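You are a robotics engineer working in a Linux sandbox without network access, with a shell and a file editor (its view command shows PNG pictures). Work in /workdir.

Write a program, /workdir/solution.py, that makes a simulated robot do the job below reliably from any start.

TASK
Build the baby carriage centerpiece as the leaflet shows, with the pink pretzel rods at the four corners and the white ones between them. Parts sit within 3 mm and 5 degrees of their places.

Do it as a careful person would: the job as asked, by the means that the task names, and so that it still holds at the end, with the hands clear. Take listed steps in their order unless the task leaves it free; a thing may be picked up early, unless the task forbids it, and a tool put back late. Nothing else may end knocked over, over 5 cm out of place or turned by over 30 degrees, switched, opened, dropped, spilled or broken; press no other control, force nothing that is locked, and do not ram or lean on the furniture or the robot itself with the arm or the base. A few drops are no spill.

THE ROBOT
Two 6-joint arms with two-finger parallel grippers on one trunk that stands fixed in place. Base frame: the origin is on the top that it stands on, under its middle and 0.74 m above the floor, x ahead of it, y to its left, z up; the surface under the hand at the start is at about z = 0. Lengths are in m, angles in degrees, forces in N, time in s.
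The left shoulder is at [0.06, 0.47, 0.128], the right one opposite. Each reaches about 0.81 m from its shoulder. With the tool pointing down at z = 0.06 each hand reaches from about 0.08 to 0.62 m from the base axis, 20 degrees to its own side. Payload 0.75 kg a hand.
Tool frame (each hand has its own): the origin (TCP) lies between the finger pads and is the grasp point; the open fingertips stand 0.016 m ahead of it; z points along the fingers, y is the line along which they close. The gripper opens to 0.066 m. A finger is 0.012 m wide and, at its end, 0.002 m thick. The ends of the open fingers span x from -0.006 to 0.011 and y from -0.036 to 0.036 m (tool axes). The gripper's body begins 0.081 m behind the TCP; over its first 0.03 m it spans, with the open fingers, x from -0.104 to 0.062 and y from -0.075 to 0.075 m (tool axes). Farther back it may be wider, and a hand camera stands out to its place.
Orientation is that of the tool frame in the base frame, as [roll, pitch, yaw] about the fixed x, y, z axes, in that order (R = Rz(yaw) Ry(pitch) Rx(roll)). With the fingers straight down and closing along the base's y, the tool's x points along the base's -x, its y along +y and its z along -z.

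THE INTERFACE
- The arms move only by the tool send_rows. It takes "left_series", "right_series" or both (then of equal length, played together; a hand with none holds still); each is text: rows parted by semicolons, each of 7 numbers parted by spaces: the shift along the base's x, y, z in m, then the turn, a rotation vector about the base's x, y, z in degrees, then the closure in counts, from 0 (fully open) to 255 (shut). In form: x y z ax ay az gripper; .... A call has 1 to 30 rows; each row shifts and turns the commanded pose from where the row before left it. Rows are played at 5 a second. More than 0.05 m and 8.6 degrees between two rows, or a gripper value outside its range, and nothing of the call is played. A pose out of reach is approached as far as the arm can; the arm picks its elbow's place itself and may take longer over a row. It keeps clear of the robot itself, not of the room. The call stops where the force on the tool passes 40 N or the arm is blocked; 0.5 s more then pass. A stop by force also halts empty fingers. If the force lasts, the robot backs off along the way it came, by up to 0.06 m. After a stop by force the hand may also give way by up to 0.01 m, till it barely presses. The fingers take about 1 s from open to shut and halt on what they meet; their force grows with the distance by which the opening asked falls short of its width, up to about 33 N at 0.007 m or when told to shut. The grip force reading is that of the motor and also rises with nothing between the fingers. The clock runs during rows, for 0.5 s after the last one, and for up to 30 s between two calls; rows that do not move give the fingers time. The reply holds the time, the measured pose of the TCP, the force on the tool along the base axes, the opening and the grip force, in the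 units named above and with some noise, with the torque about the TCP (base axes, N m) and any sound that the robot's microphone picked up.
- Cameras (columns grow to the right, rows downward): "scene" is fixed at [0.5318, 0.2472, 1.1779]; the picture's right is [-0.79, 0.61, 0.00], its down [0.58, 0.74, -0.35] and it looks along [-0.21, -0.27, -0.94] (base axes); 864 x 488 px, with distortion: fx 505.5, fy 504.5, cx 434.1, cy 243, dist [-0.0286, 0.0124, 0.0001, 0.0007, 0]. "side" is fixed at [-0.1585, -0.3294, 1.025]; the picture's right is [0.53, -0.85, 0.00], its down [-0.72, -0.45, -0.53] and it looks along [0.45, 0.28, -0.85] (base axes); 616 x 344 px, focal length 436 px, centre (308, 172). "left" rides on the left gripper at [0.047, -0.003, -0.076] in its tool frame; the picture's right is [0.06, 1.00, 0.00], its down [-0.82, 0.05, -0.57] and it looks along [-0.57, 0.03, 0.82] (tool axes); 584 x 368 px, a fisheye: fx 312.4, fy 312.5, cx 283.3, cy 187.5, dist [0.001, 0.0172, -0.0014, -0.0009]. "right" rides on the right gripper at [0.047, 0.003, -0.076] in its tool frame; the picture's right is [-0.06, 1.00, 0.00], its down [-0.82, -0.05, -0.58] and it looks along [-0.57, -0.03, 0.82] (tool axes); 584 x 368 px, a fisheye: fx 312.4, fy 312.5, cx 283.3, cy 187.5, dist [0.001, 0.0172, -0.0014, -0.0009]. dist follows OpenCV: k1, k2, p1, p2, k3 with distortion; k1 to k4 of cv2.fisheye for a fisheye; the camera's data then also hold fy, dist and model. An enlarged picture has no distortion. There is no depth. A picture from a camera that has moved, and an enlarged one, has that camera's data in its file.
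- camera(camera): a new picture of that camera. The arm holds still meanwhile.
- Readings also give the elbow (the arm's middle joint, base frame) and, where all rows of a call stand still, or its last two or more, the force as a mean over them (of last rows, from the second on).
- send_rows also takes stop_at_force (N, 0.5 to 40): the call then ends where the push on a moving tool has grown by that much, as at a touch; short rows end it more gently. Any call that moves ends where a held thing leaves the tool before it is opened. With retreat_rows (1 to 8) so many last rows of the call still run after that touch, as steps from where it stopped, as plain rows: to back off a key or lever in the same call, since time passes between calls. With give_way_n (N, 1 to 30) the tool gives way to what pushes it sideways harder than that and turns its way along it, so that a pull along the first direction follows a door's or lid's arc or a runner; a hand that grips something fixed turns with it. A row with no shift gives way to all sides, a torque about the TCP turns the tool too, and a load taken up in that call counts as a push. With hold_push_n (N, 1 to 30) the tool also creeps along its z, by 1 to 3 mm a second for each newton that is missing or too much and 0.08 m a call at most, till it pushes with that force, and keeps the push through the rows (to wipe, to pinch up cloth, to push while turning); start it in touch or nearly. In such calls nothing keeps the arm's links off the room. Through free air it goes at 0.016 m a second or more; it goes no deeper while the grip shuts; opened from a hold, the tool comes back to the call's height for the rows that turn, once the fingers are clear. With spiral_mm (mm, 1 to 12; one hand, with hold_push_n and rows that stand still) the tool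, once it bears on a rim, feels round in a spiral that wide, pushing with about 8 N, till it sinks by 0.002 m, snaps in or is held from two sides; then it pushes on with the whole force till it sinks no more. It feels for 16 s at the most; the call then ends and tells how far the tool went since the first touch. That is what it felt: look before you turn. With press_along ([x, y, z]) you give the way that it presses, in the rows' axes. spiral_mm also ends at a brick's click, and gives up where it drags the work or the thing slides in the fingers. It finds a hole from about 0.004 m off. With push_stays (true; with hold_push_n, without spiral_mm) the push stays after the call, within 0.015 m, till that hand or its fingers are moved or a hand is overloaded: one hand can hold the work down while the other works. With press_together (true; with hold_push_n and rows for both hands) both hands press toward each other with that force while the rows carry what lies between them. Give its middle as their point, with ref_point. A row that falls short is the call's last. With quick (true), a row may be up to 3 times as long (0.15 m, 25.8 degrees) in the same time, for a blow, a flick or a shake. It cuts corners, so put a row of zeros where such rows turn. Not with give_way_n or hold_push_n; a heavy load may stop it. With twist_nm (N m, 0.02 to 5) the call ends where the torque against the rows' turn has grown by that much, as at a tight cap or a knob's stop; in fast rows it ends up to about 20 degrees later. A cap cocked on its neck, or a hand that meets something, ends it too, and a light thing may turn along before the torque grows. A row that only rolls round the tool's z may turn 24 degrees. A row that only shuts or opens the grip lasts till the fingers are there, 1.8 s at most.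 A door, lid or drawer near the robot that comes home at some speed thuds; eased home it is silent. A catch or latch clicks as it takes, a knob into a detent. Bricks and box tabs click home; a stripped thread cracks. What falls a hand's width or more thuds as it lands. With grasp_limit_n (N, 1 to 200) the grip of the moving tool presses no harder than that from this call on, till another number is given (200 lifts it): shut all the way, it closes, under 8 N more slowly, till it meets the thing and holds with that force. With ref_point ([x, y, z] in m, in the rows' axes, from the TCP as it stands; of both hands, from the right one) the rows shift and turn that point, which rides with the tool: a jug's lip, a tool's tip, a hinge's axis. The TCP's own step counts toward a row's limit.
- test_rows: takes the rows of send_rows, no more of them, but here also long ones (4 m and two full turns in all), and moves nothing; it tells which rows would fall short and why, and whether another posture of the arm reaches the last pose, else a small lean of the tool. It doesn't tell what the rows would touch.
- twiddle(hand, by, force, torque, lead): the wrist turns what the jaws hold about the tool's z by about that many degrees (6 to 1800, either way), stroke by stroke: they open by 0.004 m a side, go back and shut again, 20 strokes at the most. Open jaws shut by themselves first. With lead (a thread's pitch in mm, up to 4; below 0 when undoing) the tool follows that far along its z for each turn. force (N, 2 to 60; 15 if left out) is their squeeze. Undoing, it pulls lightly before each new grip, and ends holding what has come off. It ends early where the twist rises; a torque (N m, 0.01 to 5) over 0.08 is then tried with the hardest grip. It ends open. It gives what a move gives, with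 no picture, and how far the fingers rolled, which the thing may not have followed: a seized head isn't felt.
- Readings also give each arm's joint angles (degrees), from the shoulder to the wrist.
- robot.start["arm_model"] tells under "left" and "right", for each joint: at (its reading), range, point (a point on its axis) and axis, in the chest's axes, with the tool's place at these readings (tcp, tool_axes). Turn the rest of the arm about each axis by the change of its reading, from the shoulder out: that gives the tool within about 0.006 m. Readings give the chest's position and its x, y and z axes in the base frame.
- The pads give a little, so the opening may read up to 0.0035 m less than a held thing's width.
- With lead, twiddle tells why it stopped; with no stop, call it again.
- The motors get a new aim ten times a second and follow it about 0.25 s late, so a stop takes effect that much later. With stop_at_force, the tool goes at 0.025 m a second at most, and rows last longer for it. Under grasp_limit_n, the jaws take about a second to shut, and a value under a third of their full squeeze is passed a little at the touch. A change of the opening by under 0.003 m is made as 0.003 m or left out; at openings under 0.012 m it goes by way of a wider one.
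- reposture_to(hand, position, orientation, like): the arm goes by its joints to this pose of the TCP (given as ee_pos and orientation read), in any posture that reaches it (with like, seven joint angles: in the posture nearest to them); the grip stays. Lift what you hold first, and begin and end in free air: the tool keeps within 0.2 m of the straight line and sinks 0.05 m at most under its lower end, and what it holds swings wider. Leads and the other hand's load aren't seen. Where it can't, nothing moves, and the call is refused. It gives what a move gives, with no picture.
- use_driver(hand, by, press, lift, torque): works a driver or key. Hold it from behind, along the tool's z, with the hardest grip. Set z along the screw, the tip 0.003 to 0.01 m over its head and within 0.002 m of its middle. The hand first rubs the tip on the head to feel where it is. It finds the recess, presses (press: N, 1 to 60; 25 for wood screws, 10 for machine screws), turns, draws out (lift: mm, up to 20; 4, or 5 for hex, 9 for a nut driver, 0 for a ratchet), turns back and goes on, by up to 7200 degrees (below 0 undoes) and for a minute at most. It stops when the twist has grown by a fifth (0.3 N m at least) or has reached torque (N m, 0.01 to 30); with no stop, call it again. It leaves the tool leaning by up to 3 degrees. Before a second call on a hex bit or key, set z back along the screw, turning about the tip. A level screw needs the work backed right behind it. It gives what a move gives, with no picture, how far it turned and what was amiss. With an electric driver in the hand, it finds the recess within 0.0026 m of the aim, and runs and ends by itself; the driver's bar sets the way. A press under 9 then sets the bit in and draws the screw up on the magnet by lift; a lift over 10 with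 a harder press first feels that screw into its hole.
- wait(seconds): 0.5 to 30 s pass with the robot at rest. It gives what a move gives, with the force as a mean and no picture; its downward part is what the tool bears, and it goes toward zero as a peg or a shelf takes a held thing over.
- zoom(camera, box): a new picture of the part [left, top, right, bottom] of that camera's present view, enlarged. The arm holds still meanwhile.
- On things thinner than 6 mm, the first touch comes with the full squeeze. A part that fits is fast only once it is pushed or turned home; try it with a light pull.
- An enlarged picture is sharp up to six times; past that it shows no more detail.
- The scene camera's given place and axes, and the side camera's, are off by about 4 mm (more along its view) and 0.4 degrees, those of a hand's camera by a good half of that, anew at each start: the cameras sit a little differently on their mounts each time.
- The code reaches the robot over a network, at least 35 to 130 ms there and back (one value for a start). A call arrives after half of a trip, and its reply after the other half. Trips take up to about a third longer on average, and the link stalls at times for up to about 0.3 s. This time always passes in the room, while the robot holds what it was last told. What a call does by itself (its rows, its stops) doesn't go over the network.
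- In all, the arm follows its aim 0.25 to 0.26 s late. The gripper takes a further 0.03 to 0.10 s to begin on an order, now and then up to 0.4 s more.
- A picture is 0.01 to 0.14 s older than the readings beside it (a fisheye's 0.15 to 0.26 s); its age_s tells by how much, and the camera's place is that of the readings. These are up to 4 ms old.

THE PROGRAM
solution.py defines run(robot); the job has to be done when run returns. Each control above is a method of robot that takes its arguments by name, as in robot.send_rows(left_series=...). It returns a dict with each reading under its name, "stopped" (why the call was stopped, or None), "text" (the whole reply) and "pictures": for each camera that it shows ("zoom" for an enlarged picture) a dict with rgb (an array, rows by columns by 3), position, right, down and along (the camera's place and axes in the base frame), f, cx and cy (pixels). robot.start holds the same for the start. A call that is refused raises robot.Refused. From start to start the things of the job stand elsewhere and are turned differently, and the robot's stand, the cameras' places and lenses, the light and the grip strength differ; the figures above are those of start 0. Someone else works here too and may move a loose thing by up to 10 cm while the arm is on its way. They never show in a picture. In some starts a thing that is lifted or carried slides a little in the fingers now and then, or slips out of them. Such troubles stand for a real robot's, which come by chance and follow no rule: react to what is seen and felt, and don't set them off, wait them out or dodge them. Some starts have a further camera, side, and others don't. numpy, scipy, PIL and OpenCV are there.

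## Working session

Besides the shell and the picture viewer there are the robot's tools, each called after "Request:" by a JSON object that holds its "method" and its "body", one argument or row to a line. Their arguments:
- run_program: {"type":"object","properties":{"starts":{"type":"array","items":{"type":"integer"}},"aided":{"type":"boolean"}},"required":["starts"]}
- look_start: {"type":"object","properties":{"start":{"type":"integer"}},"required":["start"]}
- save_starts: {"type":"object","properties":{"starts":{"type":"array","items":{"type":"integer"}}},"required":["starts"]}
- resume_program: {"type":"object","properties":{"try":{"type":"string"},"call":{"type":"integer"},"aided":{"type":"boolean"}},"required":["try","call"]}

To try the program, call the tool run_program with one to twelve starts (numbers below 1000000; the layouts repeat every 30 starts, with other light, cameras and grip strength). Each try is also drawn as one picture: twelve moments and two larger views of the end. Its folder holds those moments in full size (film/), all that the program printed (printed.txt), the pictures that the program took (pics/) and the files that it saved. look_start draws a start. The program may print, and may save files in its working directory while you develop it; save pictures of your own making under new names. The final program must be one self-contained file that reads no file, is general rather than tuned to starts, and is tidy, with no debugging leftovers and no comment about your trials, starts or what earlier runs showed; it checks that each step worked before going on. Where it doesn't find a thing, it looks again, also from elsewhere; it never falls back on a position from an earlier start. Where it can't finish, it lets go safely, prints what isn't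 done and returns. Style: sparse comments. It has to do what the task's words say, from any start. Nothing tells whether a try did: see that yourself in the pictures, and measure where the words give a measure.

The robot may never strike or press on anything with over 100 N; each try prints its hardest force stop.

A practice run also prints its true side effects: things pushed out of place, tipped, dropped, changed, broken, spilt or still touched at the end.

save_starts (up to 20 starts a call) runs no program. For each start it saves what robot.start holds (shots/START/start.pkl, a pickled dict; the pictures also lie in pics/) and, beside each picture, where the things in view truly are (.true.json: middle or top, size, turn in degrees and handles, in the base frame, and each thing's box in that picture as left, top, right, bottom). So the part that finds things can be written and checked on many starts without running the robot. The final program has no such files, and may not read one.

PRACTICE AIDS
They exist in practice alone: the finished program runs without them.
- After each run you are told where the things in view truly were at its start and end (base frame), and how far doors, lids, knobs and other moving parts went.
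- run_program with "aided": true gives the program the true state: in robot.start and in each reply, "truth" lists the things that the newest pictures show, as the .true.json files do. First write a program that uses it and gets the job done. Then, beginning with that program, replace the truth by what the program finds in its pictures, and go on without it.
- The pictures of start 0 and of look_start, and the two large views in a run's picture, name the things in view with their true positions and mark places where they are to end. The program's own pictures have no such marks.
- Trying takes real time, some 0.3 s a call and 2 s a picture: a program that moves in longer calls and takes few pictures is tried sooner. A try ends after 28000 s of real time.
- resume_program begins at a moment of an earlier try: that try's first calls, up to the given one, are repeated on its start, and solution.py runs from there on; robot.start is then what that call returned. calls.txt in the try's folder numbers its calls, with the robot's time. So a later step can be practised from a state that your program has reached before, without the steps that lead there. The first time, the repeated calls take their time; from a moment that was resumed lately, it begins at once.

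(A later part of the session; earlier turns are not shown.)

```bash
cd /workdir && cat src/a_base.py src/b_vision.py
```

```text
"""Builds the baby carriage centerpiece: model-based vision steers two soft arms through the leaflet's ten steps."""
from functools import cached_property

import cv2
import numpy as np
from scipy import ndimage
from scipy.linalg import block_diag
from scipy.spatial import ConvexHull
from scipy.spatial.distance import cdist
from scipy.spatial.transform import Rotation

MM = 0.001
DEG = np.pi / 180
EX, EY, EZ = np.eye(3)


class Failed(Exception):
    pass


# ---------------------------------------------------------------- poses

def unit(v):
    v = np.asarray(v, float)
    return v / np.maximum(np.linalg.norm(v, axis=-1, keepdims=True), 1e-12)


def rot(v):
    return cv2.Rodrigues(np.asarray(v, float))[0]


def rotvec(R):
    return Rotation.from_matrix(R[:3, :3]).as_rotvec()


def pose(p=(0, 0, 0), R=None):
    T = np.eye(4)
    T[:3, 3] = p
    if R is not None:
        T[:3, :3] = R
    return T


def shift(x=0.0, y=0.0, z=0.0):
    return pose((x, y, z))


def turn(axis, angle):
    return pose(R=rot(np.asarray(axis, float) * angle))


def flat(x, y, yaw, z=0.0):
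    return pose((x, y, z), rot(EZ * yaw))


def inv(T):
    R = T[:3, :3].T
    return pose(-R @ T[:3, 3], R)


def apply(T, P):
    return np.asarray(P, float) @ T[:3, :3].T + T[:3, 3]


def yaw_of(T):
    return np.arctan2(T[1, 0], T[0, 0])


def wrap(a, period=2 * np.pi):
    return (a + period / 2) % period - period / 2


def twist(v):
    return pose(v[:3], rot(v[3:]))


def untwist(T):
    return np.r_[T[:3, 3], rotvec(T)]


def gap(A, B):
    return np.linalg.norm(A[:3, 3] - B[:3, 3]), np.linalg.norm(rotvec(inv(A) @ B))


def blend(A, B, s):
    return pose(A[:3, 3] + s * (B[:3, 3] - A[:3, 3]), A[:3, :3] @ rot(s * rotvec(inv(A) @ B)))


def tool_pose(p, along, closing):
    z = unit(along)
    y = unit(np.asarray(closing, float) - z * np.dot(closing, z))
    return pose(p, np.c_[np.cross(y, z), y, z])


# ---------------------------------------------------------------- kinematics

SHOULDER = {'left': np.array([0.06, 0.47, 0.128]), 'right': np.array([0.06, -0.47, 0.128])}
SPIN = {'left': np.array([-1, 1, 1, -1, 1, -1.0]), 'right': np.ones(6)}
ELBOW_X, UPPER, FORE, HAND = 0.0595, 0.3, 0.3, 0.1998
Q_LOW = np.array([-175, -104, 2, -175, -105, -175]) * DEG
Q_HIGH = np.array([175, 70, 178, 175, 126, 175]) * DEG


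def chain(side, q):
    """Frames of the six joints and of the tool."""
    steps = (SHOULDER[side], (0, 0, 0), (ELBOW_X, 0, UPPER), (0, 0, 0.2), (0, 0, FORE - 0.2), (0, 0, 0.105))
    T, frames = np.eye(4), []
    for step, axis, angle in zip(steps, (EZ, EY, EY, EZ, EY, EZ), q):
        T = T @ pose(step, rot(axis * angle))
        frames.append(T)
    return frames + [T @ shift(z=HAND - 0.105)]


def fk(side, q):
    return chain(side, q)[-1]


def jacobian(side, q):
    frames = chain(side, q)
    axes = np.array([f[:3, k] for f, k in zip(frames, (2, 1, 1, 2, 1, 2))])
    arms = frames[-1][:3, 3] - np.array([f[:3, 3] for f in frames[:6]])
    return np.r_[np.cross(axes, arms).T, axes.T]


def ik(side, T, near=None):
    """Elbow-up joint angles for a tool pose, or None if it is out of reach."""
    w = T[:3, 3] - HAND * T[:3, 2] - SHOULDER[side]
    upper, lean = np.hypot(ELBOW_X, UPPER), np.arctan2(ELBOW_X, UPPER)
    c = (w @ w - upper ** 2 - FORE ** 2) / (2 * upper * FORE)
    if abs(c) > 1:
        return None
    bend = np.arccos(c)
    q1 = np.arctan2(w[1], w[0])
    q2 = np.arctan2(np.hypot(w[0], w[1]), w[2]) - np.arctan2(FORE * np.sin(bend), upper + FORE * c) - lean
    q3 = bend + lean
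    M = (rot(EZ * q1) @ rot(EY * (q2 + q3))).T @ T[:3, :3]
    q4, q5, q6 = np.arctan2(M[1, 2], M[0, 2]), np.arccos(np.clip(M[2, 2], -1, 1)), np.arctan2(M[2, 1], -M[2, 0])
    q = np.array([q1, q2, q3, q4, q5, q6])
    if near is None:
        return q
    both = [near + wrap(s - near) for s in (q, np.array([q1, q2, q3, q4 + np.pi, -q5, q6 + np.pi]))]
    return min(both, key=lambda s: np.abs(s - near).sum())


# ---------------------------------------------------------------- pictures

class View:
    """A picture and its camera; T is the camera's pose in whatever frame the caller works in."""

    def __init__(self, pic):
        self.rgb = np.asarray(pic['rgb'])
        u, _, vt = np.linalg.svd(np.c_[pic['right'], pic['down'], pic['along']])
        self.T = pose(pic['position'], u @ vt)
        self.f = float(pic['f'])
        self.focal = np.array([self.f, pic.get('fy', self.f)])
        self.centre = np.array([pic['cx'], pic['cy']]) - 0.5
        self.lens, self.dist = pic.get('model'), pic.get('dist')
        self.size = np.array(self.rgb.shape[1::-1])
        self.slopes = {}

    def pixels(self, P):
        C = (np.asarray(P, float).reshape(-1, 3) - self.T[:3, 3]) @ self.T[:3, :3]
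        xy = C[:, :2] / np.maximum(C[:, 2:], 1e-4)
        r2 = (xy ** 2).sum(1, keepdims=True)
        if self.lens == 'fisheye':
            xy = xy * fisheye_gain(r2, self.dist)
        elif self.lens:
            k1, k2, p1, p2, k3 = self.dist
            r2 = np.minimum(r2, 2.0)
            x, y = xy[:, :1], xy[:, 1:]
            xy = xy * (1 + r2 * (k1 + r2 * (k2 + r2 * k3))) + np.c_[
                2 * p1 * x * y + p2 * (r2 + 2 * x * x), p1 * (r2 + 2 * y * y) + 2 * p2 * x * y]
        return xy * self.focal + self.centre

    def inside(self, uv, margin=0):
        return ((uv > margin) & (uv < self.size - 1 - margin)).all(-1)

    def slope(self, blur):
        """Colour gradients, in units of what a faint edge gives."""
        if blur not in self.slopes:
            c = np.log(cv2.GaussianBlur(self.rgb.astype(np.float32), (0, 0), blur) + 24)
            c = c @ np.float32([[0.33, 1.6, 0.7], [0.34, -1.6, 0.7], [0.33, 0, -1.4]]) * np.float32(blur + 0.5)
            self.slopes[blur] = [cv2.Sobel(c, -1, i, 1 - i, ksize=3, scale=1 / (8 * 0.016)) for i in (1, 0)]
        return self.slopes[blur]


def fisheye_gain(r2, dist):
    r = np.sqrt(r2) + 1e-9
    t = np.arctan(r)
    return t * (1 + sum(k * t ** (2 * i + 2) for i, k in enumerate(dist))) / r


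def sample(image, uv):
    uv = np.asarray(uv, np.float32)
    flat_uv = uv.reshape(-1, 2)
    padded = np.zeros((-(-len(flat_uv) // 1024) * 1024, 2), np.float32)
    padded[:len(flat_uv)] = flat_uv
    got = cv2.remap(image, padded.reshape(-1, 1024, 2), None, cv2.INTER_LINEAR, borderMode=cv2.BORDER_CONSTANT)
    return got.reshape(len(padded), -1)[:len(flat_uv)].reshape(uv.shape[:-1] + image.shape[2:])


# ---------------------------------------------------------------- solids

WOOD, DOWEL, WHITE, PINK, TEAL, DARK, BOARD, CRUST, COATING, FINGER, ROBOT = range(1, 12)


class Shape:
    """A union of convex solids, with the lines at which it may show an edge."""

    def __init__(self):
        self.hulls, self.tubes, self.lines, self.outlines = [], [], [], []

    def prism(self, corners, z0, z1, paint, T=np.eye(4), weight=1.0, creases=True):
        c = np.asarray(corners, float)
        d = np.roll(c, -1, 0) - c
        if (c[:, 0] * d[:, 1] - c[:, 1] * d[:, 0]).sum() < 0:
            return self.prism(c[::-1], z0, z1, paint, T, weight, creases)
        low, high = (apply(T, np.c_[c, np.full(len(c), z)]) for z in (z0, z1))
        normals = np.r_[unit(np.c_[d[:, 1], -d[:, 0], np.zeros(len(c))]), [-EZ, EZ]] @ T[:3, :3].T
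        self.hulls.append((normals, (normals * np.r_[low, low[:1], high[:1]]).sum(1), paint, np.r_[low, high]))
        if weight:
            for a, b in [(low, np.roll(low, -1, 0)), (high, np.roll(high, -1, 0))] + [(low, high)] * creases:
                self.lines += [(p, q, weight) for p, q in zip(a, b)]
        return self

    def box(self, x, y, z, paint, T=np.eye(4), weight=1.0):
        return self.prism([(x[0], y[0]), (x[1], y[0]), (x[1], y[1]), (x[0], y[1])], min(z), max(z), paint, T, weight)

    def frustum(self, low, high, paint, weight=1.0):
        """The solid between two matching rings of corners."""
        c = np.r_[low, high]
        planes = np.unique(ConvexHull(c).equations.round(7), axis=0)
        self.hulls.append((planes[:, :3], -planes[:, 3], paint, c))
        if weight:
            for a, b in ((low, np.roll(low, -1, 0)), (high, np.roll(high, -1, 0)), (low, high)):
                self.lines += [(p, q, weight) for p, q in zip(a, b)]
        return self

    def ring(self, centre, axis, r, weight=1.0):
        u = unit(np.cross(axis, EX if abs(axis[0]) < 0.9 else EY))
        a = np.linspace(0, 2 * np.pi, 25 if r < 0.01 else 61)[:, None]
        r = r * (1 + a[1, 0] ** 2 / 12)
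        p = np.asarray(centre) + r * (np.cos(a) * u + np.sin(a) * np.cross(axis, u))
        self.lines += [(s, e, weight) for s, e in zip(p, p[1:])]
        return self

    def tube(self, a, b, r, paint, weight=1.0, rings=(1, 1), r_end=None):
        a, b, r_end = np.asarray(a, float), np.asarray(b, float), r if r_end is None else r_end
        self.tubes.append((a, b, r, r_end, paint))
        if weight:
            self.outlines.append((a, b, r, r_end, weight))
        for end, radius, shown in zip((a, b), (r, r_end), rings):
            if shown and weight:
                self.ring(end, unit(b - a), radius, weight * shown)
        return self

    def hole(self, centre, axis, r, weight=1.0):
        centre = np.asarray(centre, float)
        self.tubes.append((centre - 2e-5 * axis, centre + 2e-5 * axis, r, r, DARK))
        return self.ring(centre, axis, r, weight)

    def add(self, other, T=np.eye(4), weight=1.0):
        R = T[:3, :3]
        self.hulls += [(n @ R.T, d + n @ R.T @ T[:3, 3], p, apply(T, c)) for n, d, p, c in other.hulls]
        self.tubes += [(apply(T, a), apply(T, b), r, e, p) for a, b, r, e, p in other.tubes]
        if weight:
            self.lines += [(apply(T, a), apply(T, b), w * weight) for a, b, w in other.lines]
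            self.outlines += [(apply(T, a), apply(T, b), r, e, w * weight) for a, b, r, e, w in other.outlines]
        return self

    def corners(self):
        pts = [c for _, _, _, c in self.hulls]
        for a, b, r, e, _ in self.tubes:
            pad = max(r, e) * np.sqrt(np.maximum(1 - unit(b - a) ** 2, 0))
            pts.append([a - pad, a + pad, b - pad, b + pad])
        return np.concatenate(pts)

    @cached_property
    def bounds(self):
        c = self.corners()
        middle = (c.min(0) + c.max(0)) / 2
        return middle, np.linalg.norm(c.max(0) - middle)

    def cast(self, eye, D):
        """Nearest hit of the unit rays D from eye: distance, paint and normal."""
        best, paint, normal = np.full(len(D), np.inf), np.zeros(len(D), int), np.zeros((len(D), 3))

        def near(centre, radius):
            c = centre - eye
            along = D @ c
            return np.flatnonzero((c @ c - along ** 2 < radius ** 2) & (along > -radius))

        def take(rows, hit, t, n, p):
            hit &= (t > 1e-4) & (t < best[rows])
            best[rows[hit]], paint[rows[hit]], normal[rows[hit]] = t[hit], p, n[hit]

        with np.errstate(all='ignore'):
            for n, d, p, c in self.hulls:
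                mid = c.mean(0)
                rows = near(mid, np.linalg.norm(c - mid, axis=1).max() * 1.01)
                if len(rows):
                    rate = D[rows] @ n.T
                    t = (d - n @ eye) / rate
                    enter = np.where(rate < 0, t, -np.inf)
                    t0 = enter.max(1)
                    take(rows, t0 <= np.where(rate >= 0, t, np.inf).min(1), t0, n[enter.argmax(1)], p)
            for a, b, r0, r1, p in self.tubes:
                length = np.linalg.norm(b - a)
                rows = near((a + b) / 2, np.hypot(length / 2, max(r0, r1)) * 1.01)
                if not len(rows):
                    continue
                k, o, d = (b - a) / length, eye - a, D[rows]
                oz, dz, taper = o @ k, d @ k, (r1 - r0) / length
                op, dp, ro = o - oz * k, d - dz[:, None] * k, r0 + taper * (o @ k)
                A, B = (dp ** 2).sum(1) - (taper * dz) ** 2, dp @ op - ro * taper * dz
                t = (-B - np.sqrt(B * B - A * (op @ op - ro * ro))) / A
                z = oz + t * dz
                take(rows, (z >= 0) & (z <= length), t, unit(unit(op + t[:, None] * dp) - taper * k), p)
                for z, r, sign in ((0, r0, -1), (length, r1, 1)):
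                    t = (z - oz) / dz
                    hit = (((op + t[:, None] * dp) ** 2).sum(1) <= r * r) & (sign * dz < 0)
                    take(rows, hit, t, np.tile(sign * k, (len(rows), 1)), p)
        return best, paint, normal

    def edge_points(self, eye, pitch):
        """Points on all lines and outlines, about pitch radians apart as seen from eye."""
        lines = list(self.lines)
        for a, b, r0, r1, w in self.outlines:
            length = np.linalg.norm(b - a)
            k = (b - a) / length
            z = (eye - a) @ k
            out = eye - a - z * k
            c = (r0 + (r1 - r0) / length * z) / max(np.linalg.norm(out), 1e-9)
            if abs(c) < 1:
                for sign in (1, -1):
                    n = c * unit(out) + sign * np.sqrt(1 - c * c) * np.cross(k, unit(out))
                    lines.append((a + r0 * n, b + r1 * n, w))
        A, B, W = (np.array(x) for x in zip(*lines))
        span = np.linalg.norm(unit(A - eye) - unit(B - eye), axis=1) / pitch
        marks = np.r_[0, np.cumsum(span)]
        at = np.arange(0.5, marks[-1])
        i = np.searchsorted(marks, at) - 1
        return A[i] + ((at - marks[i]) / span[i])[:, None] * (B - A)[i], unit(B - A)[i], W[i]


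def cast_all(things, eye, D):
    best, paint, normal = np.full(len(D), np.inf), np.zeros(len(D), int), np.zeros((len(D), 3))
    for shape, T in things:
        centre, radius = shape.bounds
        c = apply(T, centre) - eye
        rows = np.flatnonzero(c @ c - np.maximum(D @ c, 0) ** 2 < radius ** 2)
        if len(rows):
            t, p, n = shape.cast(apply(inv(T), eye), D[rows] @ T[:3, :3])
            hit = t < best[rows]
            best[rows[hit]], paint[rows[hit]], normal[rows[hit]] = t[hit], p[hit], n[hit] @ T[:3, :3].T
    return best, paint, normal


# ---------------------------------------------------------------- fitting shapes to edges

class Edges:
    """The visible edge points of a shape in one view."""

    def __init__(self, shape, T, view, others=(), step=5.0):
        eye = view.T[:3, 3]
        P, along, weight = shape.edge_points(apply(inv(T), eye), step / view.f)
        keep = view.inside(view.pixels(apply(T, P)), 4) & ((apply(T, P) - eye) @ view.T[:3, 2] > 0.01)
        P, along, weight = P[keep], along[keep], weight[keep]
        depth = np.linalg.norm(apply(T, P) - eye, axis=1)
        ray = unit(apply(T, P) - eye)
        across = unit(np.cross(ray, along @ T[:3, :3].T))
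        n, lean = len(P), max(0.8 / view.f, 0.0004)
        t, paint, normal = cast_all([(shape, T), *others], eye, unit(np.r_[ray + lean * across, ray - lean * across]))
        t, paint, normal = t.reshape(2, n), paint.reshape(2, n), normal.reshape(2, n, 3)
        slack = 0.0006 + depth * lean / np.maximum(np.abs((normal * ray).sum(2)), 0.08) * 2.4
        jump = np.abs(np.minimum(t[0], 9) - np.minimum(t[1], 9)) > slack.sum(0) + 0.002
        crease = (normal[0] * normal[1]).sum(1) < 0.8
        keep = (t > depth - slack).all(0) & (t < depth + slack).any(0) & (paint != ROBOT).all(0)
        keep &= (paint[0] != paint[1]) | jump | crease
        self.view, self.P, self.along, self.paint = view, P[keep], along[keep], paint[:, keep]
        self.across, self.depth = across[keep], depth[keep]
        self.weight = (weight * np.where(paint[0] != paint[1], 1.0, 0.6))[keep]
        self.place(T)

    def place(self, T):
        W = apply(T, self.P)
        self.uv = self.view.pixels(W)
        tangent = unit(self.view.pixels(W + 1e-4 * self.along @ T[:3, :3].T) - self.uv)
        self.normal = np.c_[-tangent[:, 1], tangent[:, 0]]
        self.normal *= np.sign(((self.view.pixels(W + 1e-4 * self.across) - self.uv) * self.normal).sum(1))[:, None]
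        g = np.stack([((self.view.pixels(W + 1e-5 * T[:3, k]) - self.uv) * self.normal).sum(1) for k in range(3)], 1) / 1e-5
        self.J = np.c_[g, np.cross(self.P, g)]

    def strength(self, uv, blur, normal=None):
        """Edge strength across the model's edges at the pixels uv (points by places by 2)."""
        n = (self.normal if normal is None else normal)[:, None, None, :].astype(np.float32)
        gx, gy = (sample(g, uv) for g in self.view.slope(blur))
        across, along = gx * n[..., 0] + gy * n[..., 1], gx * n[..., 1] - gy * n[..., 0]
        g = np.sqrt(np.maximum((across ** 2).sum(2) - 3 * (along ** 2).sum(2), 0))
        return g * (1 - 0.9 * (np.einsum('ijk,ik->ij', across, CONTRAST[self.paint[0], self.paint[1]]) < 0))

    def peaks(self, reach, blur):
        """Offsets in pixels and merits of the best few edges along each point's normal."""
        stride = max(1.0, blur / 1.5)
        d = np.arange(-np.ceil(reach / stride) - 1, np.ceil(reach / stride) + 2) * stride
        g = self.strength(self.uv[:, None] + d[None, :, None] * self.normal[:, None], blur)
        a, b, c = g[:, :-2], g[:, 1:-1], g[:, 2:]
        merit = np.where((b > a) & (b >= c), b * b / (b * b + 1), 0)
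        offset = d[1:-1] + stride * 0.5 * (a - c) / np.minimum(a - 2 * b + c, -1e-6)
        top = np.argsort(-merit - 1e-3 * b * (merit > 0), axis=1)[:, :4]
        return np.take_along_axis(offset, top, 1), np.take_along_axis(merit, top, 1)


def contrast_table():
    """For each pair of paints, the colour direction (light, red, yellow) in which the first exceeds the second."""
    table = np.zeros((12, 12, 3), np.float32)
    rules = [(TEAL, (0, WOOD, DOWEL, WHITE, PINK, BOARD), (0, -1, 0)), (PINK, (WOOD, DOWEL, BOARD), (0, 0.5, -1)),
             (PINK, (WHITE,), (0, 1, 0)), (PINK, (0,), (0, 1, -1)), (WHITE, (0, DARK, BOARD), (1, 0, -0.3)),
             (WHITE, (DOWEL, CRUST, WOOD), (0, -0.3, -1)), (BOARD, (DARK,), (1, 0, 0)), (WOOD, (DOWEL,), (0, -1, 0))]
    for a, others, direction in rules:
        for b in others:
            table[a, b], table[b, a] = direction, np.negative(direction)
    return table


CONTRAST = contrast_table()


class Fit:
    """A shape's pose, refined on the edges in some views; cov is that of the mean pose, in the shape's frame."""

    def __init__(self, shape, T, views, cov, others=(), reach=2 * MM, mean=None):
        self.T, mean = T, T if mean is None else mean
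        prior = np.linalg.inv(cov)
        self.support, self.count = 0.0, 0
        for stage, part in enumerate((1.0, 0.45, 0.2, 0.0, 0.0)):
            if stage in (0, 2, 4):
                self.edges = [e for e in (Edges(shape, self.T, v, others) for v in views) if len(e.P) > 3]
            if not self.edges:
                return
            found = []
            for e in self.edges:
                e.place(self.T)
                scale = e.view.f / np.median(e.depth)
                px = np.clip(part * reach * scale, 2.5, 40)
                found.append((*e.peaks(px * 1.3, 1.0 if px < 12 else 2.0), np.full(len(e.P), px), e.view.f / e.depth))
            offset, merit, px, scale = (np.concatenate(x) for x in zip(*found))
            J, weight = (np.concatenate([getattr(e, k) for e in self.edges]) for k in ('J', 'weight'))
            x, drift = np.zeros(6), untwist(inv(mean) @ self.T)
            for width in (0.6, 0.45, 0.35, 0.28, 0.28):
                sigma = (px * width)[:, None]
                vote = merit * np.exp(-0.5 * ((offset - (J @ x)[:, None]) / sigma) ** 2)
                total = vote.sum(1)
                trust, seen = weight * total / (total + 0.25), (vote * offset).sum(1) / (total + 1e-9)
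                w = trust / (sigma[:, 0] ** 2 * 4)
                x = np.linalg.solve(J.T @ (J * w[:, None]) + prior, J.T @ (w * seen) - prior @ drift)
            self.T = self.T @ twist(x)
        self.hit = (merit * np.exp(-0.5 * (offset - (J @ x)[:, None]) ** 2 / 1.2 ** 2)).max(1)
        self.count, self.support = len(J), float(self.hit @ weight / weight.sum())
        # Neighbouring points share their errors, so all of them count as a few dozen only.
        w = trust / (0.4 ** 2 + (0.00012 * scale) ** 2) * 30 / (trust.sum() + 120)
        self.info = J.T @ (J * w[:, None])
        self.pull = J.T @ (w * (seen + J @ drift))


def spread(*sigmas):
    """Covariance from three sigmas in mm and three in degrees."""
    return np.diag((np.array(sigmas, float) * np.r_[[MM] * 3, [DEG] * 3]) ** 2)


def shift_search(shape, T, view, reach, others=(), count=1):
    """The poses, turned about the camera by up to reach pixels, at which most of the edges are found."""
    e = Edges(shape, T, view, others, step=9.0)
    if len(e.P) < 8:
        return []
    stride = max(1.5, reach / 16)
    grid = np.arange(-reach, reach + 0.1, stride)
    d = np.stack(np.meshgrid(grid, grid), -1).reshape(-1, 2)
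    rows = np.linspace(0, len(e.P) - 1, min(len(e.P), 300)).astype(int)
    e.paint, normal = e.paint[:, rows], e.normal[rows]
    g = e.strength(e.uv[rows, None] + d[None], float(np.clip(round(stride * 0.7), 1, 4)), normal) ** 2
    score = (e.weight[rows] @ (g / (g + 2))).reshape(len(grid), -1)
    tops = np.flatnonzero(score == ndimage.maximum_filter(score, 3))
    centre, eye = apply(T, e.P.mean(0)), view.T[:3, 3]
    axes = view.T[:3, :2].T
    rate = np.stack([view.pixels(centre + np.cross(a, centre - eye) * 1e-4)[0] - view.pixels(centre)[0] for a in axes], 1) / 1e-4
    best = tops[np.argsort(-score.flat[tops])[:count]]
    return [pose(eye) @ pose(R=rot(np.linalg.solve(rate, d[k]) @ axes)) @ pose(-eye) @ T for k in best]
```

```bash
cd /workdir && cat src/c_parts.py src/d_search.py
```

```text
# ---------------------------------------------------------------- the parts

def mm(*values):
    return np.array(values, float) * MM


SIDES = (1, -1)
QUADRANTS = [(a, b) for a in SIDES for b in SIDES]
UPRIGHT = turn(EX, np.pi / 2)
PAD = mm(3, 0, 8)
OPEN = 0.0659


class Kind:
    """What is known of a kind of thing: looks, collision boxes (mm), grasps, symmetries and poses at rest."""

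    def __init__(self, name, shape, boxes, grasps=(), turns=(), rests=(np.eye(4),), spin=None):
        self.name, self.shape, self.grasps, self.rests, self.spin = name, shape, list(grasps), rests, spin
        self.turns = [np.eye(4), *turns]
        self.boxes = np.sort(np.array(boxes, float).reshape(-1, 3, 2), 2) * MM
        grids = [np.meshgrid(*[np.linspace(a, b, int((b - a) / 0.02) + 2) for a, b in box]) for box in self.boxes]
        self.points = np.concatenate([np.stack(g, -1).reshape(-1, 3) for g in grids])
        self.middle = (self.points.min(0) + self.points.max(0)) / 2


class Grasp:
    """A tool pose in a part's frame, the width that the fingers meet and how much it is disliked."""

    def __init__(self, T, width, cost):
        self.T, self.width, self.cost = T, width, cost


def pinches(point, closing, along, width, tilts, cost=0.0, best=0, depth=8):
    """Grasps that close along one axis, the tool leaning about it; the tips go depth mm beyond the point."""
    return [Grasp(tool_pose(mm(*point), rot(np.multiply(closing, t * DEG)) @ along, np.multiply(closing, s))
                  @ pose(-mm(3.5, 0, 16 - depth)), width * MM, cost + ((abs(t) - best) / 45) ** 2)
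            for t in tilts for s in SIDES]


def leanings(*angles):
    return sorted({s * a for a in angles for s in SIDES})


def around(axis, step):
    return [turn(axis, a * DEG) for a in range(step, 360, step)]


def peg(shape, foot, tip, r, chamfer):
    foot, tip = mm(*foot), mm(*tip)
    neck = tip - unit(tip - foot) * chamfer * MM
    shape.tube(foot, neck, r * MM, DOWEL).tube(neck, tip, r * MM, DOWEL, rings=(0, 1), r_end=(r - chamfer) * MM)


def slotted_block(shape, x, low, top):
    shape.box(mm(x - 11, x + 11), mm(-9, 9), mm(low, top), DOWEL)
    shape.box(mm(x - 4.5, x + 4.5), mm(-2.5, 2.5), mm(top - 0.1, top + 0.02), DARK)


def chassis_kind():
    s = Shape().box(mm(-95, 95), mm(-48, 48), mm(37, 45), WOOD).box(mm(-82, 82), mm(-40, 40), mm(0, 37), WOOD)
    boxes, grasps = [(-95, 95, -48, 48, 37, 45), (-82, 82, -40, 40, 0, 37)], []
    post = mm((77, 30), (83.5, 30), (83.5, 35), (88.5, 35), (88.5, 30), (95, 30), (95, 48), (77, 48), (77, 41.5),
              (82, 41.5), (82, 36.5), (77, 36.5))
    for a, b in QUADRANTS:
        for x0, x1, y0, y1 in mm((77, 95, 41.5, 48), (82, 95, 36.5, 41.5), (77, 95, 35, 36.5), (77, 83.5, 30, 35),
                                 (88.5, 95, 30, 35)):
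            s.box((a * x0, a * x1), (b * y0, b * y1), mm(45, 100), WOOD, weight=0)
        for u, v in zip(post * (a, b), np.roll(post * (a, b), -1, 0)):
            s.lines += [(np.r_[u, 0.1], np.r_[v, 0.1], 1), (np.r_[u, 0.045], np.r_[u, 0.1], 1)]
        peg(s, (a * 89, b * 42, 100), (a * 89, b * 42, 112), 3.5, 1.3)
        s.tube(mm(a * 56, b * 40, 30), mm(a * 56, b * 50, 30), 0.009, DOWEL)
        peg(s, (a * 56, b * 50, 30), (a * 56, b * 72, 30), 4, 1.1)
        boxes += [(a * 77, a * 95, b * 30, b * 48, 45, 100), (a * 85.5, a * 92.5, b * 38.5, b * 45.5, 100, 112),
                  (a * 52, a * 60, b * 40, b * 72, 26, 34)]
        for closing in (EX, EY):
            grasps += pinches((a * 86, b * 39, 88), closing, -EZ, 18, leanings(0, 20, 40))
    return Kind('chassis', s, boxes, grasps, around(EZ, 180))


ROD_HOLES = [(x, y) for x in (-18, 20, 58) for y in (-34, 0, 34) if (x, y) != (20, 0)]


def deck_kind():
    s = Shape().box(mm(-100, 100), mm(-52, 52), mm(0, 26), WHITE)
    for a, b in QUADRANTS:
        s.hole(mm(a * 89, b * 42, 26), EZ, 0.004)
    for b in SIDES:
        s.hole(mm(89, b * 20, 26), EZ, 0.00375)
    for x, y in ROD_HOLES:
        s.hole(mm(x, y, 26), EZ, 0.0065)
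    for x in (-80, -52):
        peg(s, (x, 0, 26), (x, 0, 37.5), 4, 1.2)
    slotted_block(s, 20, 26, 52)
    grasps = (pinches((20, 0, 41), EX, -EZ, 22, leanings(0, 15, 30, 45))
              + pinches((20, 0, 41), EY, -EZ, 18, leanings(0, 15, 30, 45), cost=0.6))
    return Kind('deck', s, [(-100, 100, -52, 52, 0, 26), (9, 31, -9, 9, 26, 52), (-84, -48, -4, 4, 26, 38)], grasps)


def panel_kind(name, half):
    s = Shape().box(mm(-half, half), mm(-2.1, 2.1), mm(0, 54), PINK)
    grasps = pinches((0, 0, 44), EY, -EZ, 4, leanings(0, 15, 30, 45))
    return Kind(name, s, [(-half, half, -2, 2, 0, 54)], grasps, around(EZ, 180),
                [shift(z=0.002) @ UPRIGHT])


def wheel_kind():
    s = Shape().tube(mm(0, -6.05, 0), mm(0, 6.05, 0), 0.0273, TEAL)
    for b in SIDES:
        s.tube(mm(0, b * 5, 0), mm(0, b * 6.07, 0), 0.0221, COATING, rings=(0, 1))
        s.tube(mm(0, b * 5, 0), mm(0, b * 6.1, 0), 0.01, DOWEL, rings=(0, 1))
        s.hole(mm(0, b * 6.1, 0), EY, 0.0057, 0.7)
    spins = [np.eye(4)] + around(EY, 30)
    grasps = [g for S in spins for g in pinches((0, 0, 0), S[:3, 0], -S[:3, 2], 55, leanings(35, 45, 55), best=42, depth=7)]
    return Kind('wheel', s, [(-27.5, 27.5, -6, 6, -15, 15), (-15, 15, -6, 6, -27.5, 27.5), (-23, 23, -6, 6, -23, 23)],
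                grasps, spins[1:] + [turn(EZ, np.pi) @ S for S in spins], [shift(z=0.006) @ UPRIGHT], EY)


def hood_kind():
    s = Shape()

    def arc(r, a):
        return np.c_[0.028 - r * np.sin(a), 0.004 + r * np.cos(a)]

    for y in (mm(-29, -25), mm(25, 29)):
        side = np.r_[mm((-28, 0), (28, 0)), arc(0.056, np.linspace(0, np.pi / 2, 11))]
        s.prism(side, *y, PINK, UPRIGHT, creases=False)
        s.lines += [(mm(28, v, 0), mm(28, v, 60), 1) for v in y / MM]
    a = np.linspace(0, np.pi / 2, 6)
    for i in range(5):
        s.prism(np.r_[arc(0.0555, a[i:i + 2]), arc(0.0525, a[i:i + 2][::-1])], -0.025, 0.025, PINK if i % 2 else WHITE, UPRIGHT)
    s.box(mm(-28, 28), mm(-25, 25), mm(0, 4), PINK)
    grasps = pinches((7, 0, 28), EY, -EZ, 58, leanings(0, 15, 30, 45))
    return Kind('hood', s, [(-30, 30, -29, 29, 0, 35), (-18, 30, -29, 29, 35, 60)], grasps)


GRIP = (23, 0, 70.5)


def handle_kind():
    s = Shape().tube(mm(*GRIP) - mm(0, 27, 0), mm(*GRIP) + mm(0, 27, 0), 0.0075, TEAL)
    for y in (-20, 20):
        s.tube(mm(0, y, 0), mm(0, y, 1), 0.0023, DOWEL, rings=(1, 0), r_end=0.0033)
        s.tube(mm(0, y, 1), mm(0, y, 44), 0.0033, DOWEL, rings=(0, 0))
        s.tube(mm(0, y, 44), mm(GRIP[0], y, GRIP[2]), 0.0033, DOWEL, rings=(0, 0))
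    grasps = pinches(GRIP, EY, -EZ, 54, leanings(0, 15, 28, 40, 52, 68), depth=4)
    rests = [shift(z=0.003) @ turn(EY, 68 * DEG), shift(z=0.003) @ turn(EY, -90 * DEG)]
    return Kind('handle', s, [(-4, 4, -24, 24, 0, 46), (0, 22, -24, 24, 44, 66), (15, 31, -27, 27, 63, 78)], grasps, rests=rests)


def rod_kind(name, paint):
    r, top = 0.0076, 0.1224
    s = Shape().tube(mm(0, 0, 0), mm(0, 0, 40), 0.006, CRUST, rings=(1, 0))
    s.tube(mm(0, 0, 40), (0, 0, top), r, COATING, rings=(1, 0))
    a = np.linspace(0, 1.45, 5)
    for u, v in zip(a, a[1:]):
        s.tube((0, 0, top + r * np.sin(u)), (0, 0, top + r * np.sin(v)), r * np.cos(u), paint, rings=(0, 0.5), r_end=r * np.cos(v))
    grasps = [g for a in np.arange(0, 180, 15) * DEG
              for g in pinches((0, 0, 108), (np.cos(a), np.sin(a), 0), -EZ, 15, leanings(0, 15, 30, 45), best=10)]
    return Kind(name, s, [(-7.5, 7.5, -7.5, 7.5, 0, 130)], grasps, around(EZ, 15),
                [shift(z=0.0072) @ turn(EY, np.pi / 2)], EZ)


def sign_kind():
    s = Shape().box(mm(-4, 4), mm(-2, 2), mm(0, 125), WOOD)
    t = np.linspace(0, np.pi, 21)
    half = np.c_[16 * np.sin(t) ** 3, 13 * np.cos(t) - 5 * np.cos(2 * t) - 2 * np.cos(3 * t) - np.cos(4 * t)]
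    half = half * 0.0018125 + (0, 0.1484)
    for a in SIDES:
        rim = half * (a, 1)
        for piece in (rim[2:15], np.r_[rim[[2, 14, 16]], [(0, rim[16, 1]), (0, rim[2, 1])]], rim[[16, 18, 2]]):
            piece = piece[ConvexHull(piece).vertices]
            s.prism(piece, -0.0035, 0.0035, PINK, UPRIGHT, weight=0)
        s.lines += [((u[0], y, u[1]), (v[0], y, v[1]), 1) for u, v in zip(rim[2:18], rim[3:]) for y in (-0.0035, 0.0035)]
    grasps = pinches((0, 0, 149), EY, -EZ, 7, leanings(0, 15, 30, 45, 60))
    return Kind('sign', s, [(-4, 4, -2, 2, 0, 125), (-29, 29, -3.5, 3.5, 125, 170)], grasps, around(EZ, 180),
                [shift(z=0.002) @ turn(EX, 89.3 * DEG)])


def rod_rack_kind():
    s = Shape().box(mm(-56, 116), mm(-122.5, 29.5), mm(0, 26), BOARD)
    slotted_block(s, 0, 26, 52)
    for y in (22, -18):
        s.hole(mm(70.5, y, 26), EZ, 0.00375)
    return Kind('rod rack', s, [(-56, 116, -122.5, 29.5, 0, 26), (-11, 11, -9, 9, 26, 52)])


def leaflet_kind():
    s = Shape().prism(mm((0, 0), (148, 0), (148, 257)), -0.21, 0.21, WHITE, UPRIGHT)
    return Kind('leaflet', s, [(x, 152, -212, 212, 0, (x + 20) * 1.74) for x in range(-2, 130, 16)])


CHASSIS, DECK, WHEEL, HOOD, HANDLE, SIGN = chassis_kind(), deck_kind(), wheel_kind(), hood_kind(), handle_kind(), sign_kind()
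LONG_PANEL, END_PANEL = panel_kind('long panel', 81.5), panel_kind('end panel', 34.5)
WHITE_ROD, PINK_ROD = rod_kind('white rod', WHITE), rod_kind('pink rod', PINK)
ROD_RACK, LEAFLET = rod_rack_kind(), leaflet_kind()
PANEL_RACK = Kind('panel rack', Shape().box(mm(-100, 100), mm(-193, 50.5), mm(0, 19.5), BOARD), [(-100, 100, -193, 51, 0, 20)])

STOCK = {
    PANEL_RACK: [(LONG_PANEL, pose(mm(0, y, 8))) for y in (-26, 26)] + [(END_PANEL, pose(mm(x, -78, 8))) for x in (-50, 50)]
    + [(WHEEL, pose(mm(x, y, 35.3))) for y in (-173, -128) for x in (-45, 45)],
    ROD_RACK: [(SIGN, pose(mm(0, 0, 28)))] + [(WHITE_ROD, pose(mm(x, y, 8))) for y in (-54.5, -98.5) for x in (-30, 10, 50, 90)],
}


# ---------------------------------------------------------------- the robot's body

def finger_ring(b, width, z, pad=0.0):
    s = (0.0155 - z) / 0.041
    x0, x1, y0, y1 = mm(-1.1, 8.9, -0.1, 1.3) + s * mm(-14.8, 7.9, 4.1, 18.9) + pad * np.array([-1, 1, -0.3, 1])
    return np.array([(x, b * (width / 2 + y), z + pad) for x, y in ((x0, y0), (x1, y0), (x1, y1), (x0, y1))])


def finger_outline(width):
    s = Shape()
    for b in SIDES:
        tip, root = finger_ring(b, width, 0.0155), finger_ring(b, width, -0.0255)
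        s.frustum(tip, root, FINGER, 0)
        s.lines += [(tip[0], tip[1], 1), (tip[1], tip[2], 1), (tip[0], root[0], 1), (tip[2], root[2], 1)]
    return s


def hand_mask(width):
    """The gripper as something that hides the view."""
    s = Shape()
    for b in SIDES:
        middle = finger_ring(b, width, -0.0255, 0.0008)
        y0, y1 = b * (width / 2 + 0.007), b * (width / 2 + 0.034)
        s.frustum(finger_ring(b, width, 0.0155, 0.0008), middle, ROBOT, 0)
        s.frustum(middle, np.array([(-0.03, y0, -0.062), (0.031, y0, -0.062), (0.031, y1, -0.062), (-0.03, y1, -0.062)]), ROBOT, 0)
        s.box(mm(-24, 24), (y0, y1), mm(-85, -62), ROBOT, weight=0)
    s.box(mm(-42, 27), mm(-77, 77), mm(-132, -80), ROBOT, weight=0)
    s.box(mm(-106, -40), mm(-23, 23), mm(-150, -78), ROBOT, weight=0)
    s.box(mm(25, 64), mm(-14, 14), mm(-125, -84), ROBOT, weight=0)
    return s.tube(mm(0, 0, -225), mm(0, 0, -130), 0.042, ROBOT, weight=0)


BODY = mm(*[(x, y, -104, 27) for x in (-17, 4) for y in (-54, -27, 0, 27, 54)], (50, 0, -80, 17), (42, 0, -104, 22),
          (-55, 0, -122, 28), (-78, 0, -103, 31), (-72, 0, -130, 28), (0, 0, -145, 42), (0, 0, -175, 42), (0, 0, -205, 45))


def hand_balls(width):
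    """Balls (x, y, z, radius) that cover the fingers, and after them the gripper's body."""
    balls = []
    for z, x0, x1, y, r in mm((14, 0, 8, 1.2, 1.5), (9, -1.5, 8, 2.6, 2.3), (2, -3, 8.5, 4.6, 3.6), (-7, -4.5, 8.5, 7, 5.3),
                              (-18, -6.5, 8.5, 10, 7.5), (-32, -10, 11, 14, 10), (-48, -15, 17, 18, 13), (-65, -15, 17, 20, 14)):
        balls += [(x, b * (width / 2 + y), z, r) for x in np.linspace(x0, x1, 3) for b in SIDES]
    return np.r_[balls, BODY]


# ---------------------------------------------------------------- searching a picture for things on the table

CELL = 0.0025
TINTS = {TEAL: (0, -1, 0), PINK: (0, 0.45, -0.8), WHITE: (0.6, 0, -0.4)}


class Template:
    """Edge and colour samples of a shape as seen from above."""

    def __init__(self, shape):
        centre, radius = shape.bounds
        self.centre, self.radius = np.r_[centre[:2], 0], np.linalg.norm((shape.corners() - centre)[:, :2], axis=1).max()
        eye = self.centre + (0.001, 0.002, 3.0)
        view = View(dict(rgb=np.zeros((1600, 1600, 3), np.uint8), position=eye, right=EX, down=-EY, along=-EZ, f=8000, cx=800, cy=800))
        e = Edges(shape, np.eye(4), view, step=8)
        rows = np.flatnonzero(np.abs(e.along[:, 2]) < 0.9)
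        rows = rows[np.unique(np.linspace(0, len(rows) - 1, 110).astype(int))]
        self.edges = [(p - self.centre, np.arctan2(n[1], n[0]), tuple(CONTRAST[a, b]))
                      for p, n, a, b in zip(e.P[rows], e.across[rows], *e.paint[:, rows])]
        spots = self.centre + np.c_[np.random.default_rng(0).uniform(-radius, radius, (6000, 2)), np.zeros(6000)]
        t, paint, _ = shape.cast(eye, unit(spots - eye))
        hits = eye + unit(spots - eye) * np.minimum(t, 9)[:, None] - self.centre
        self.spots = [(hits[i], p) for p in TINTS for i in np.flatnonzero(paint == p)[:min(24, (paint == p).sum() // 3)]]


class Ground:
    """A picture laid out on level planes over a patch of the table."""

    def __init__(self, view, low, high, margin=0.26):
        self.view, self.margin = view, int(margin / CELL)
        self.xs, self.ys = (np.arange(a - self.margin * CELL, b + self.margin * CELL, CELL) for a, b in zip(low, high))
        c = np.log(view.rgb.astype(np.float32) + 24) @ np.float32([[0.33, 1.6, 0.7], [0.34, -1.6, 0.7], [0.33, 0, -1.4]])
        self.colours = cv2.GaussianBlur(c, (0, 0), max(0.5, 0.4 * CELL * view.f / max(view.T[2, 3], 0.2)))
        self.planes, self.maps = {}, {}

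    def plane(self, level):
        if level not in self.planes:
            X, Y = np.meshgrid(self.xs, self.ys, indexing='ij')
            uv = self.view.pixels(np.c_[X.ravel(), Y.ravel(), np.full(X.size, level * 0.008)]).reshape(X.shape + (2,))
            c = cv2.remap(self.colours, uv.astype(np.float32), None, cv2.INTER_LINEAR, borderMode=cv2.BORDER_REPLICATE)
            seen = self.view.inside(uv, 1)
            gx, gy = (cv2.Sobel(c, -1, i, 1 - i, ksize=3, scale=1 / (8 * 0.03)) * seen[..., None] for i in (0, 1))
            self.planes[level] = (c - np.median(c[seen], 0) if seen.any() else c) * seen[..., None], gx, gy
        return self.planes[level]

    def edge_map(self, level, sector, contrast):
        key = level, sector if any(contrast) else sector % 12, contrast
        if key not in self.maps:
            _, gx, gy = self.plane(level)
            c, s = float(np.cos(sector * np.pi / 12)), float(np.sin(sector * np.pi / 12))
            across, along = gx * c + gy * s, gx * s - gy * c
            g = np.maximum(cv2.transform(across * across - 3 * along * along, np.ones((1, 3))), 0)
            if any(contrast):
                g *= cv2.transform(across, np.array([contrast], float)) > 0
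            self.maps[key] = cv2.dilate((g / (g + 2) * 255).astype(np.uint8), np.ones((2, 2), np.uint8))
        return self.maps[key]

    def tint_map(self, level, paint):
        if (level, paint) not in self.maps:
            g = self.plane(level)[0] @ np.float32(TINTS[paint])
            self.maps[level, paint] = (np.clip(g / 0.4, 0, 1) * 255).astype(np.uint8)
        return self.maps[level, paint]

    def search(self, template, count):
        """The best few poses on the table, each with a score from 0 to 1."""
        m, found = self.margin, []
        nx, ny = len(self.xs) - 2 * m, len(self.ys) - 2 * m
        steps = int(np.clip(template.radius / CELL * 3.2, 36, 150))
        scores = np.zeros((steps, nx, ny), np.uint16)
        for total, yaw in zip(scores, np.arange(steps) * 2 * np.pi / steps):
            R = rot(EZ * yaw)
            layers = [(p, self.edge_map(round(p[2] / 0.008), round((a + yaw) / np.pi * 12) % 24, c)) for p, a, c in template.edges]
            layers += [(p, self.tint_map(round(p[2] / 0.008), paint)) for p, paint in template.spots]
            for p, layer in layers:
                i, j = m + np.round(R[:2] @ p / CELL).astype(int)
                total += layer[i:i + nx, j:j + ny]
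        for _ in range(count):
            k, i, j = np.unravel_index(scores.argmax(), scores.shape)
            T = flat(self.xs[i + m], self.ys[j + m], k * 2 * np.pi / steps) @ pose(-template.centre)
            found.append((scores[k, i, j] / (255 * len(layers)), T))
            near = (k + np.arange(-(steps // 14), steps // 14 + 1)) % steps
            scores[near, max(i - 6, 0):i + 7, max(j - 6, 0):j + 7] = 0
        return found
```

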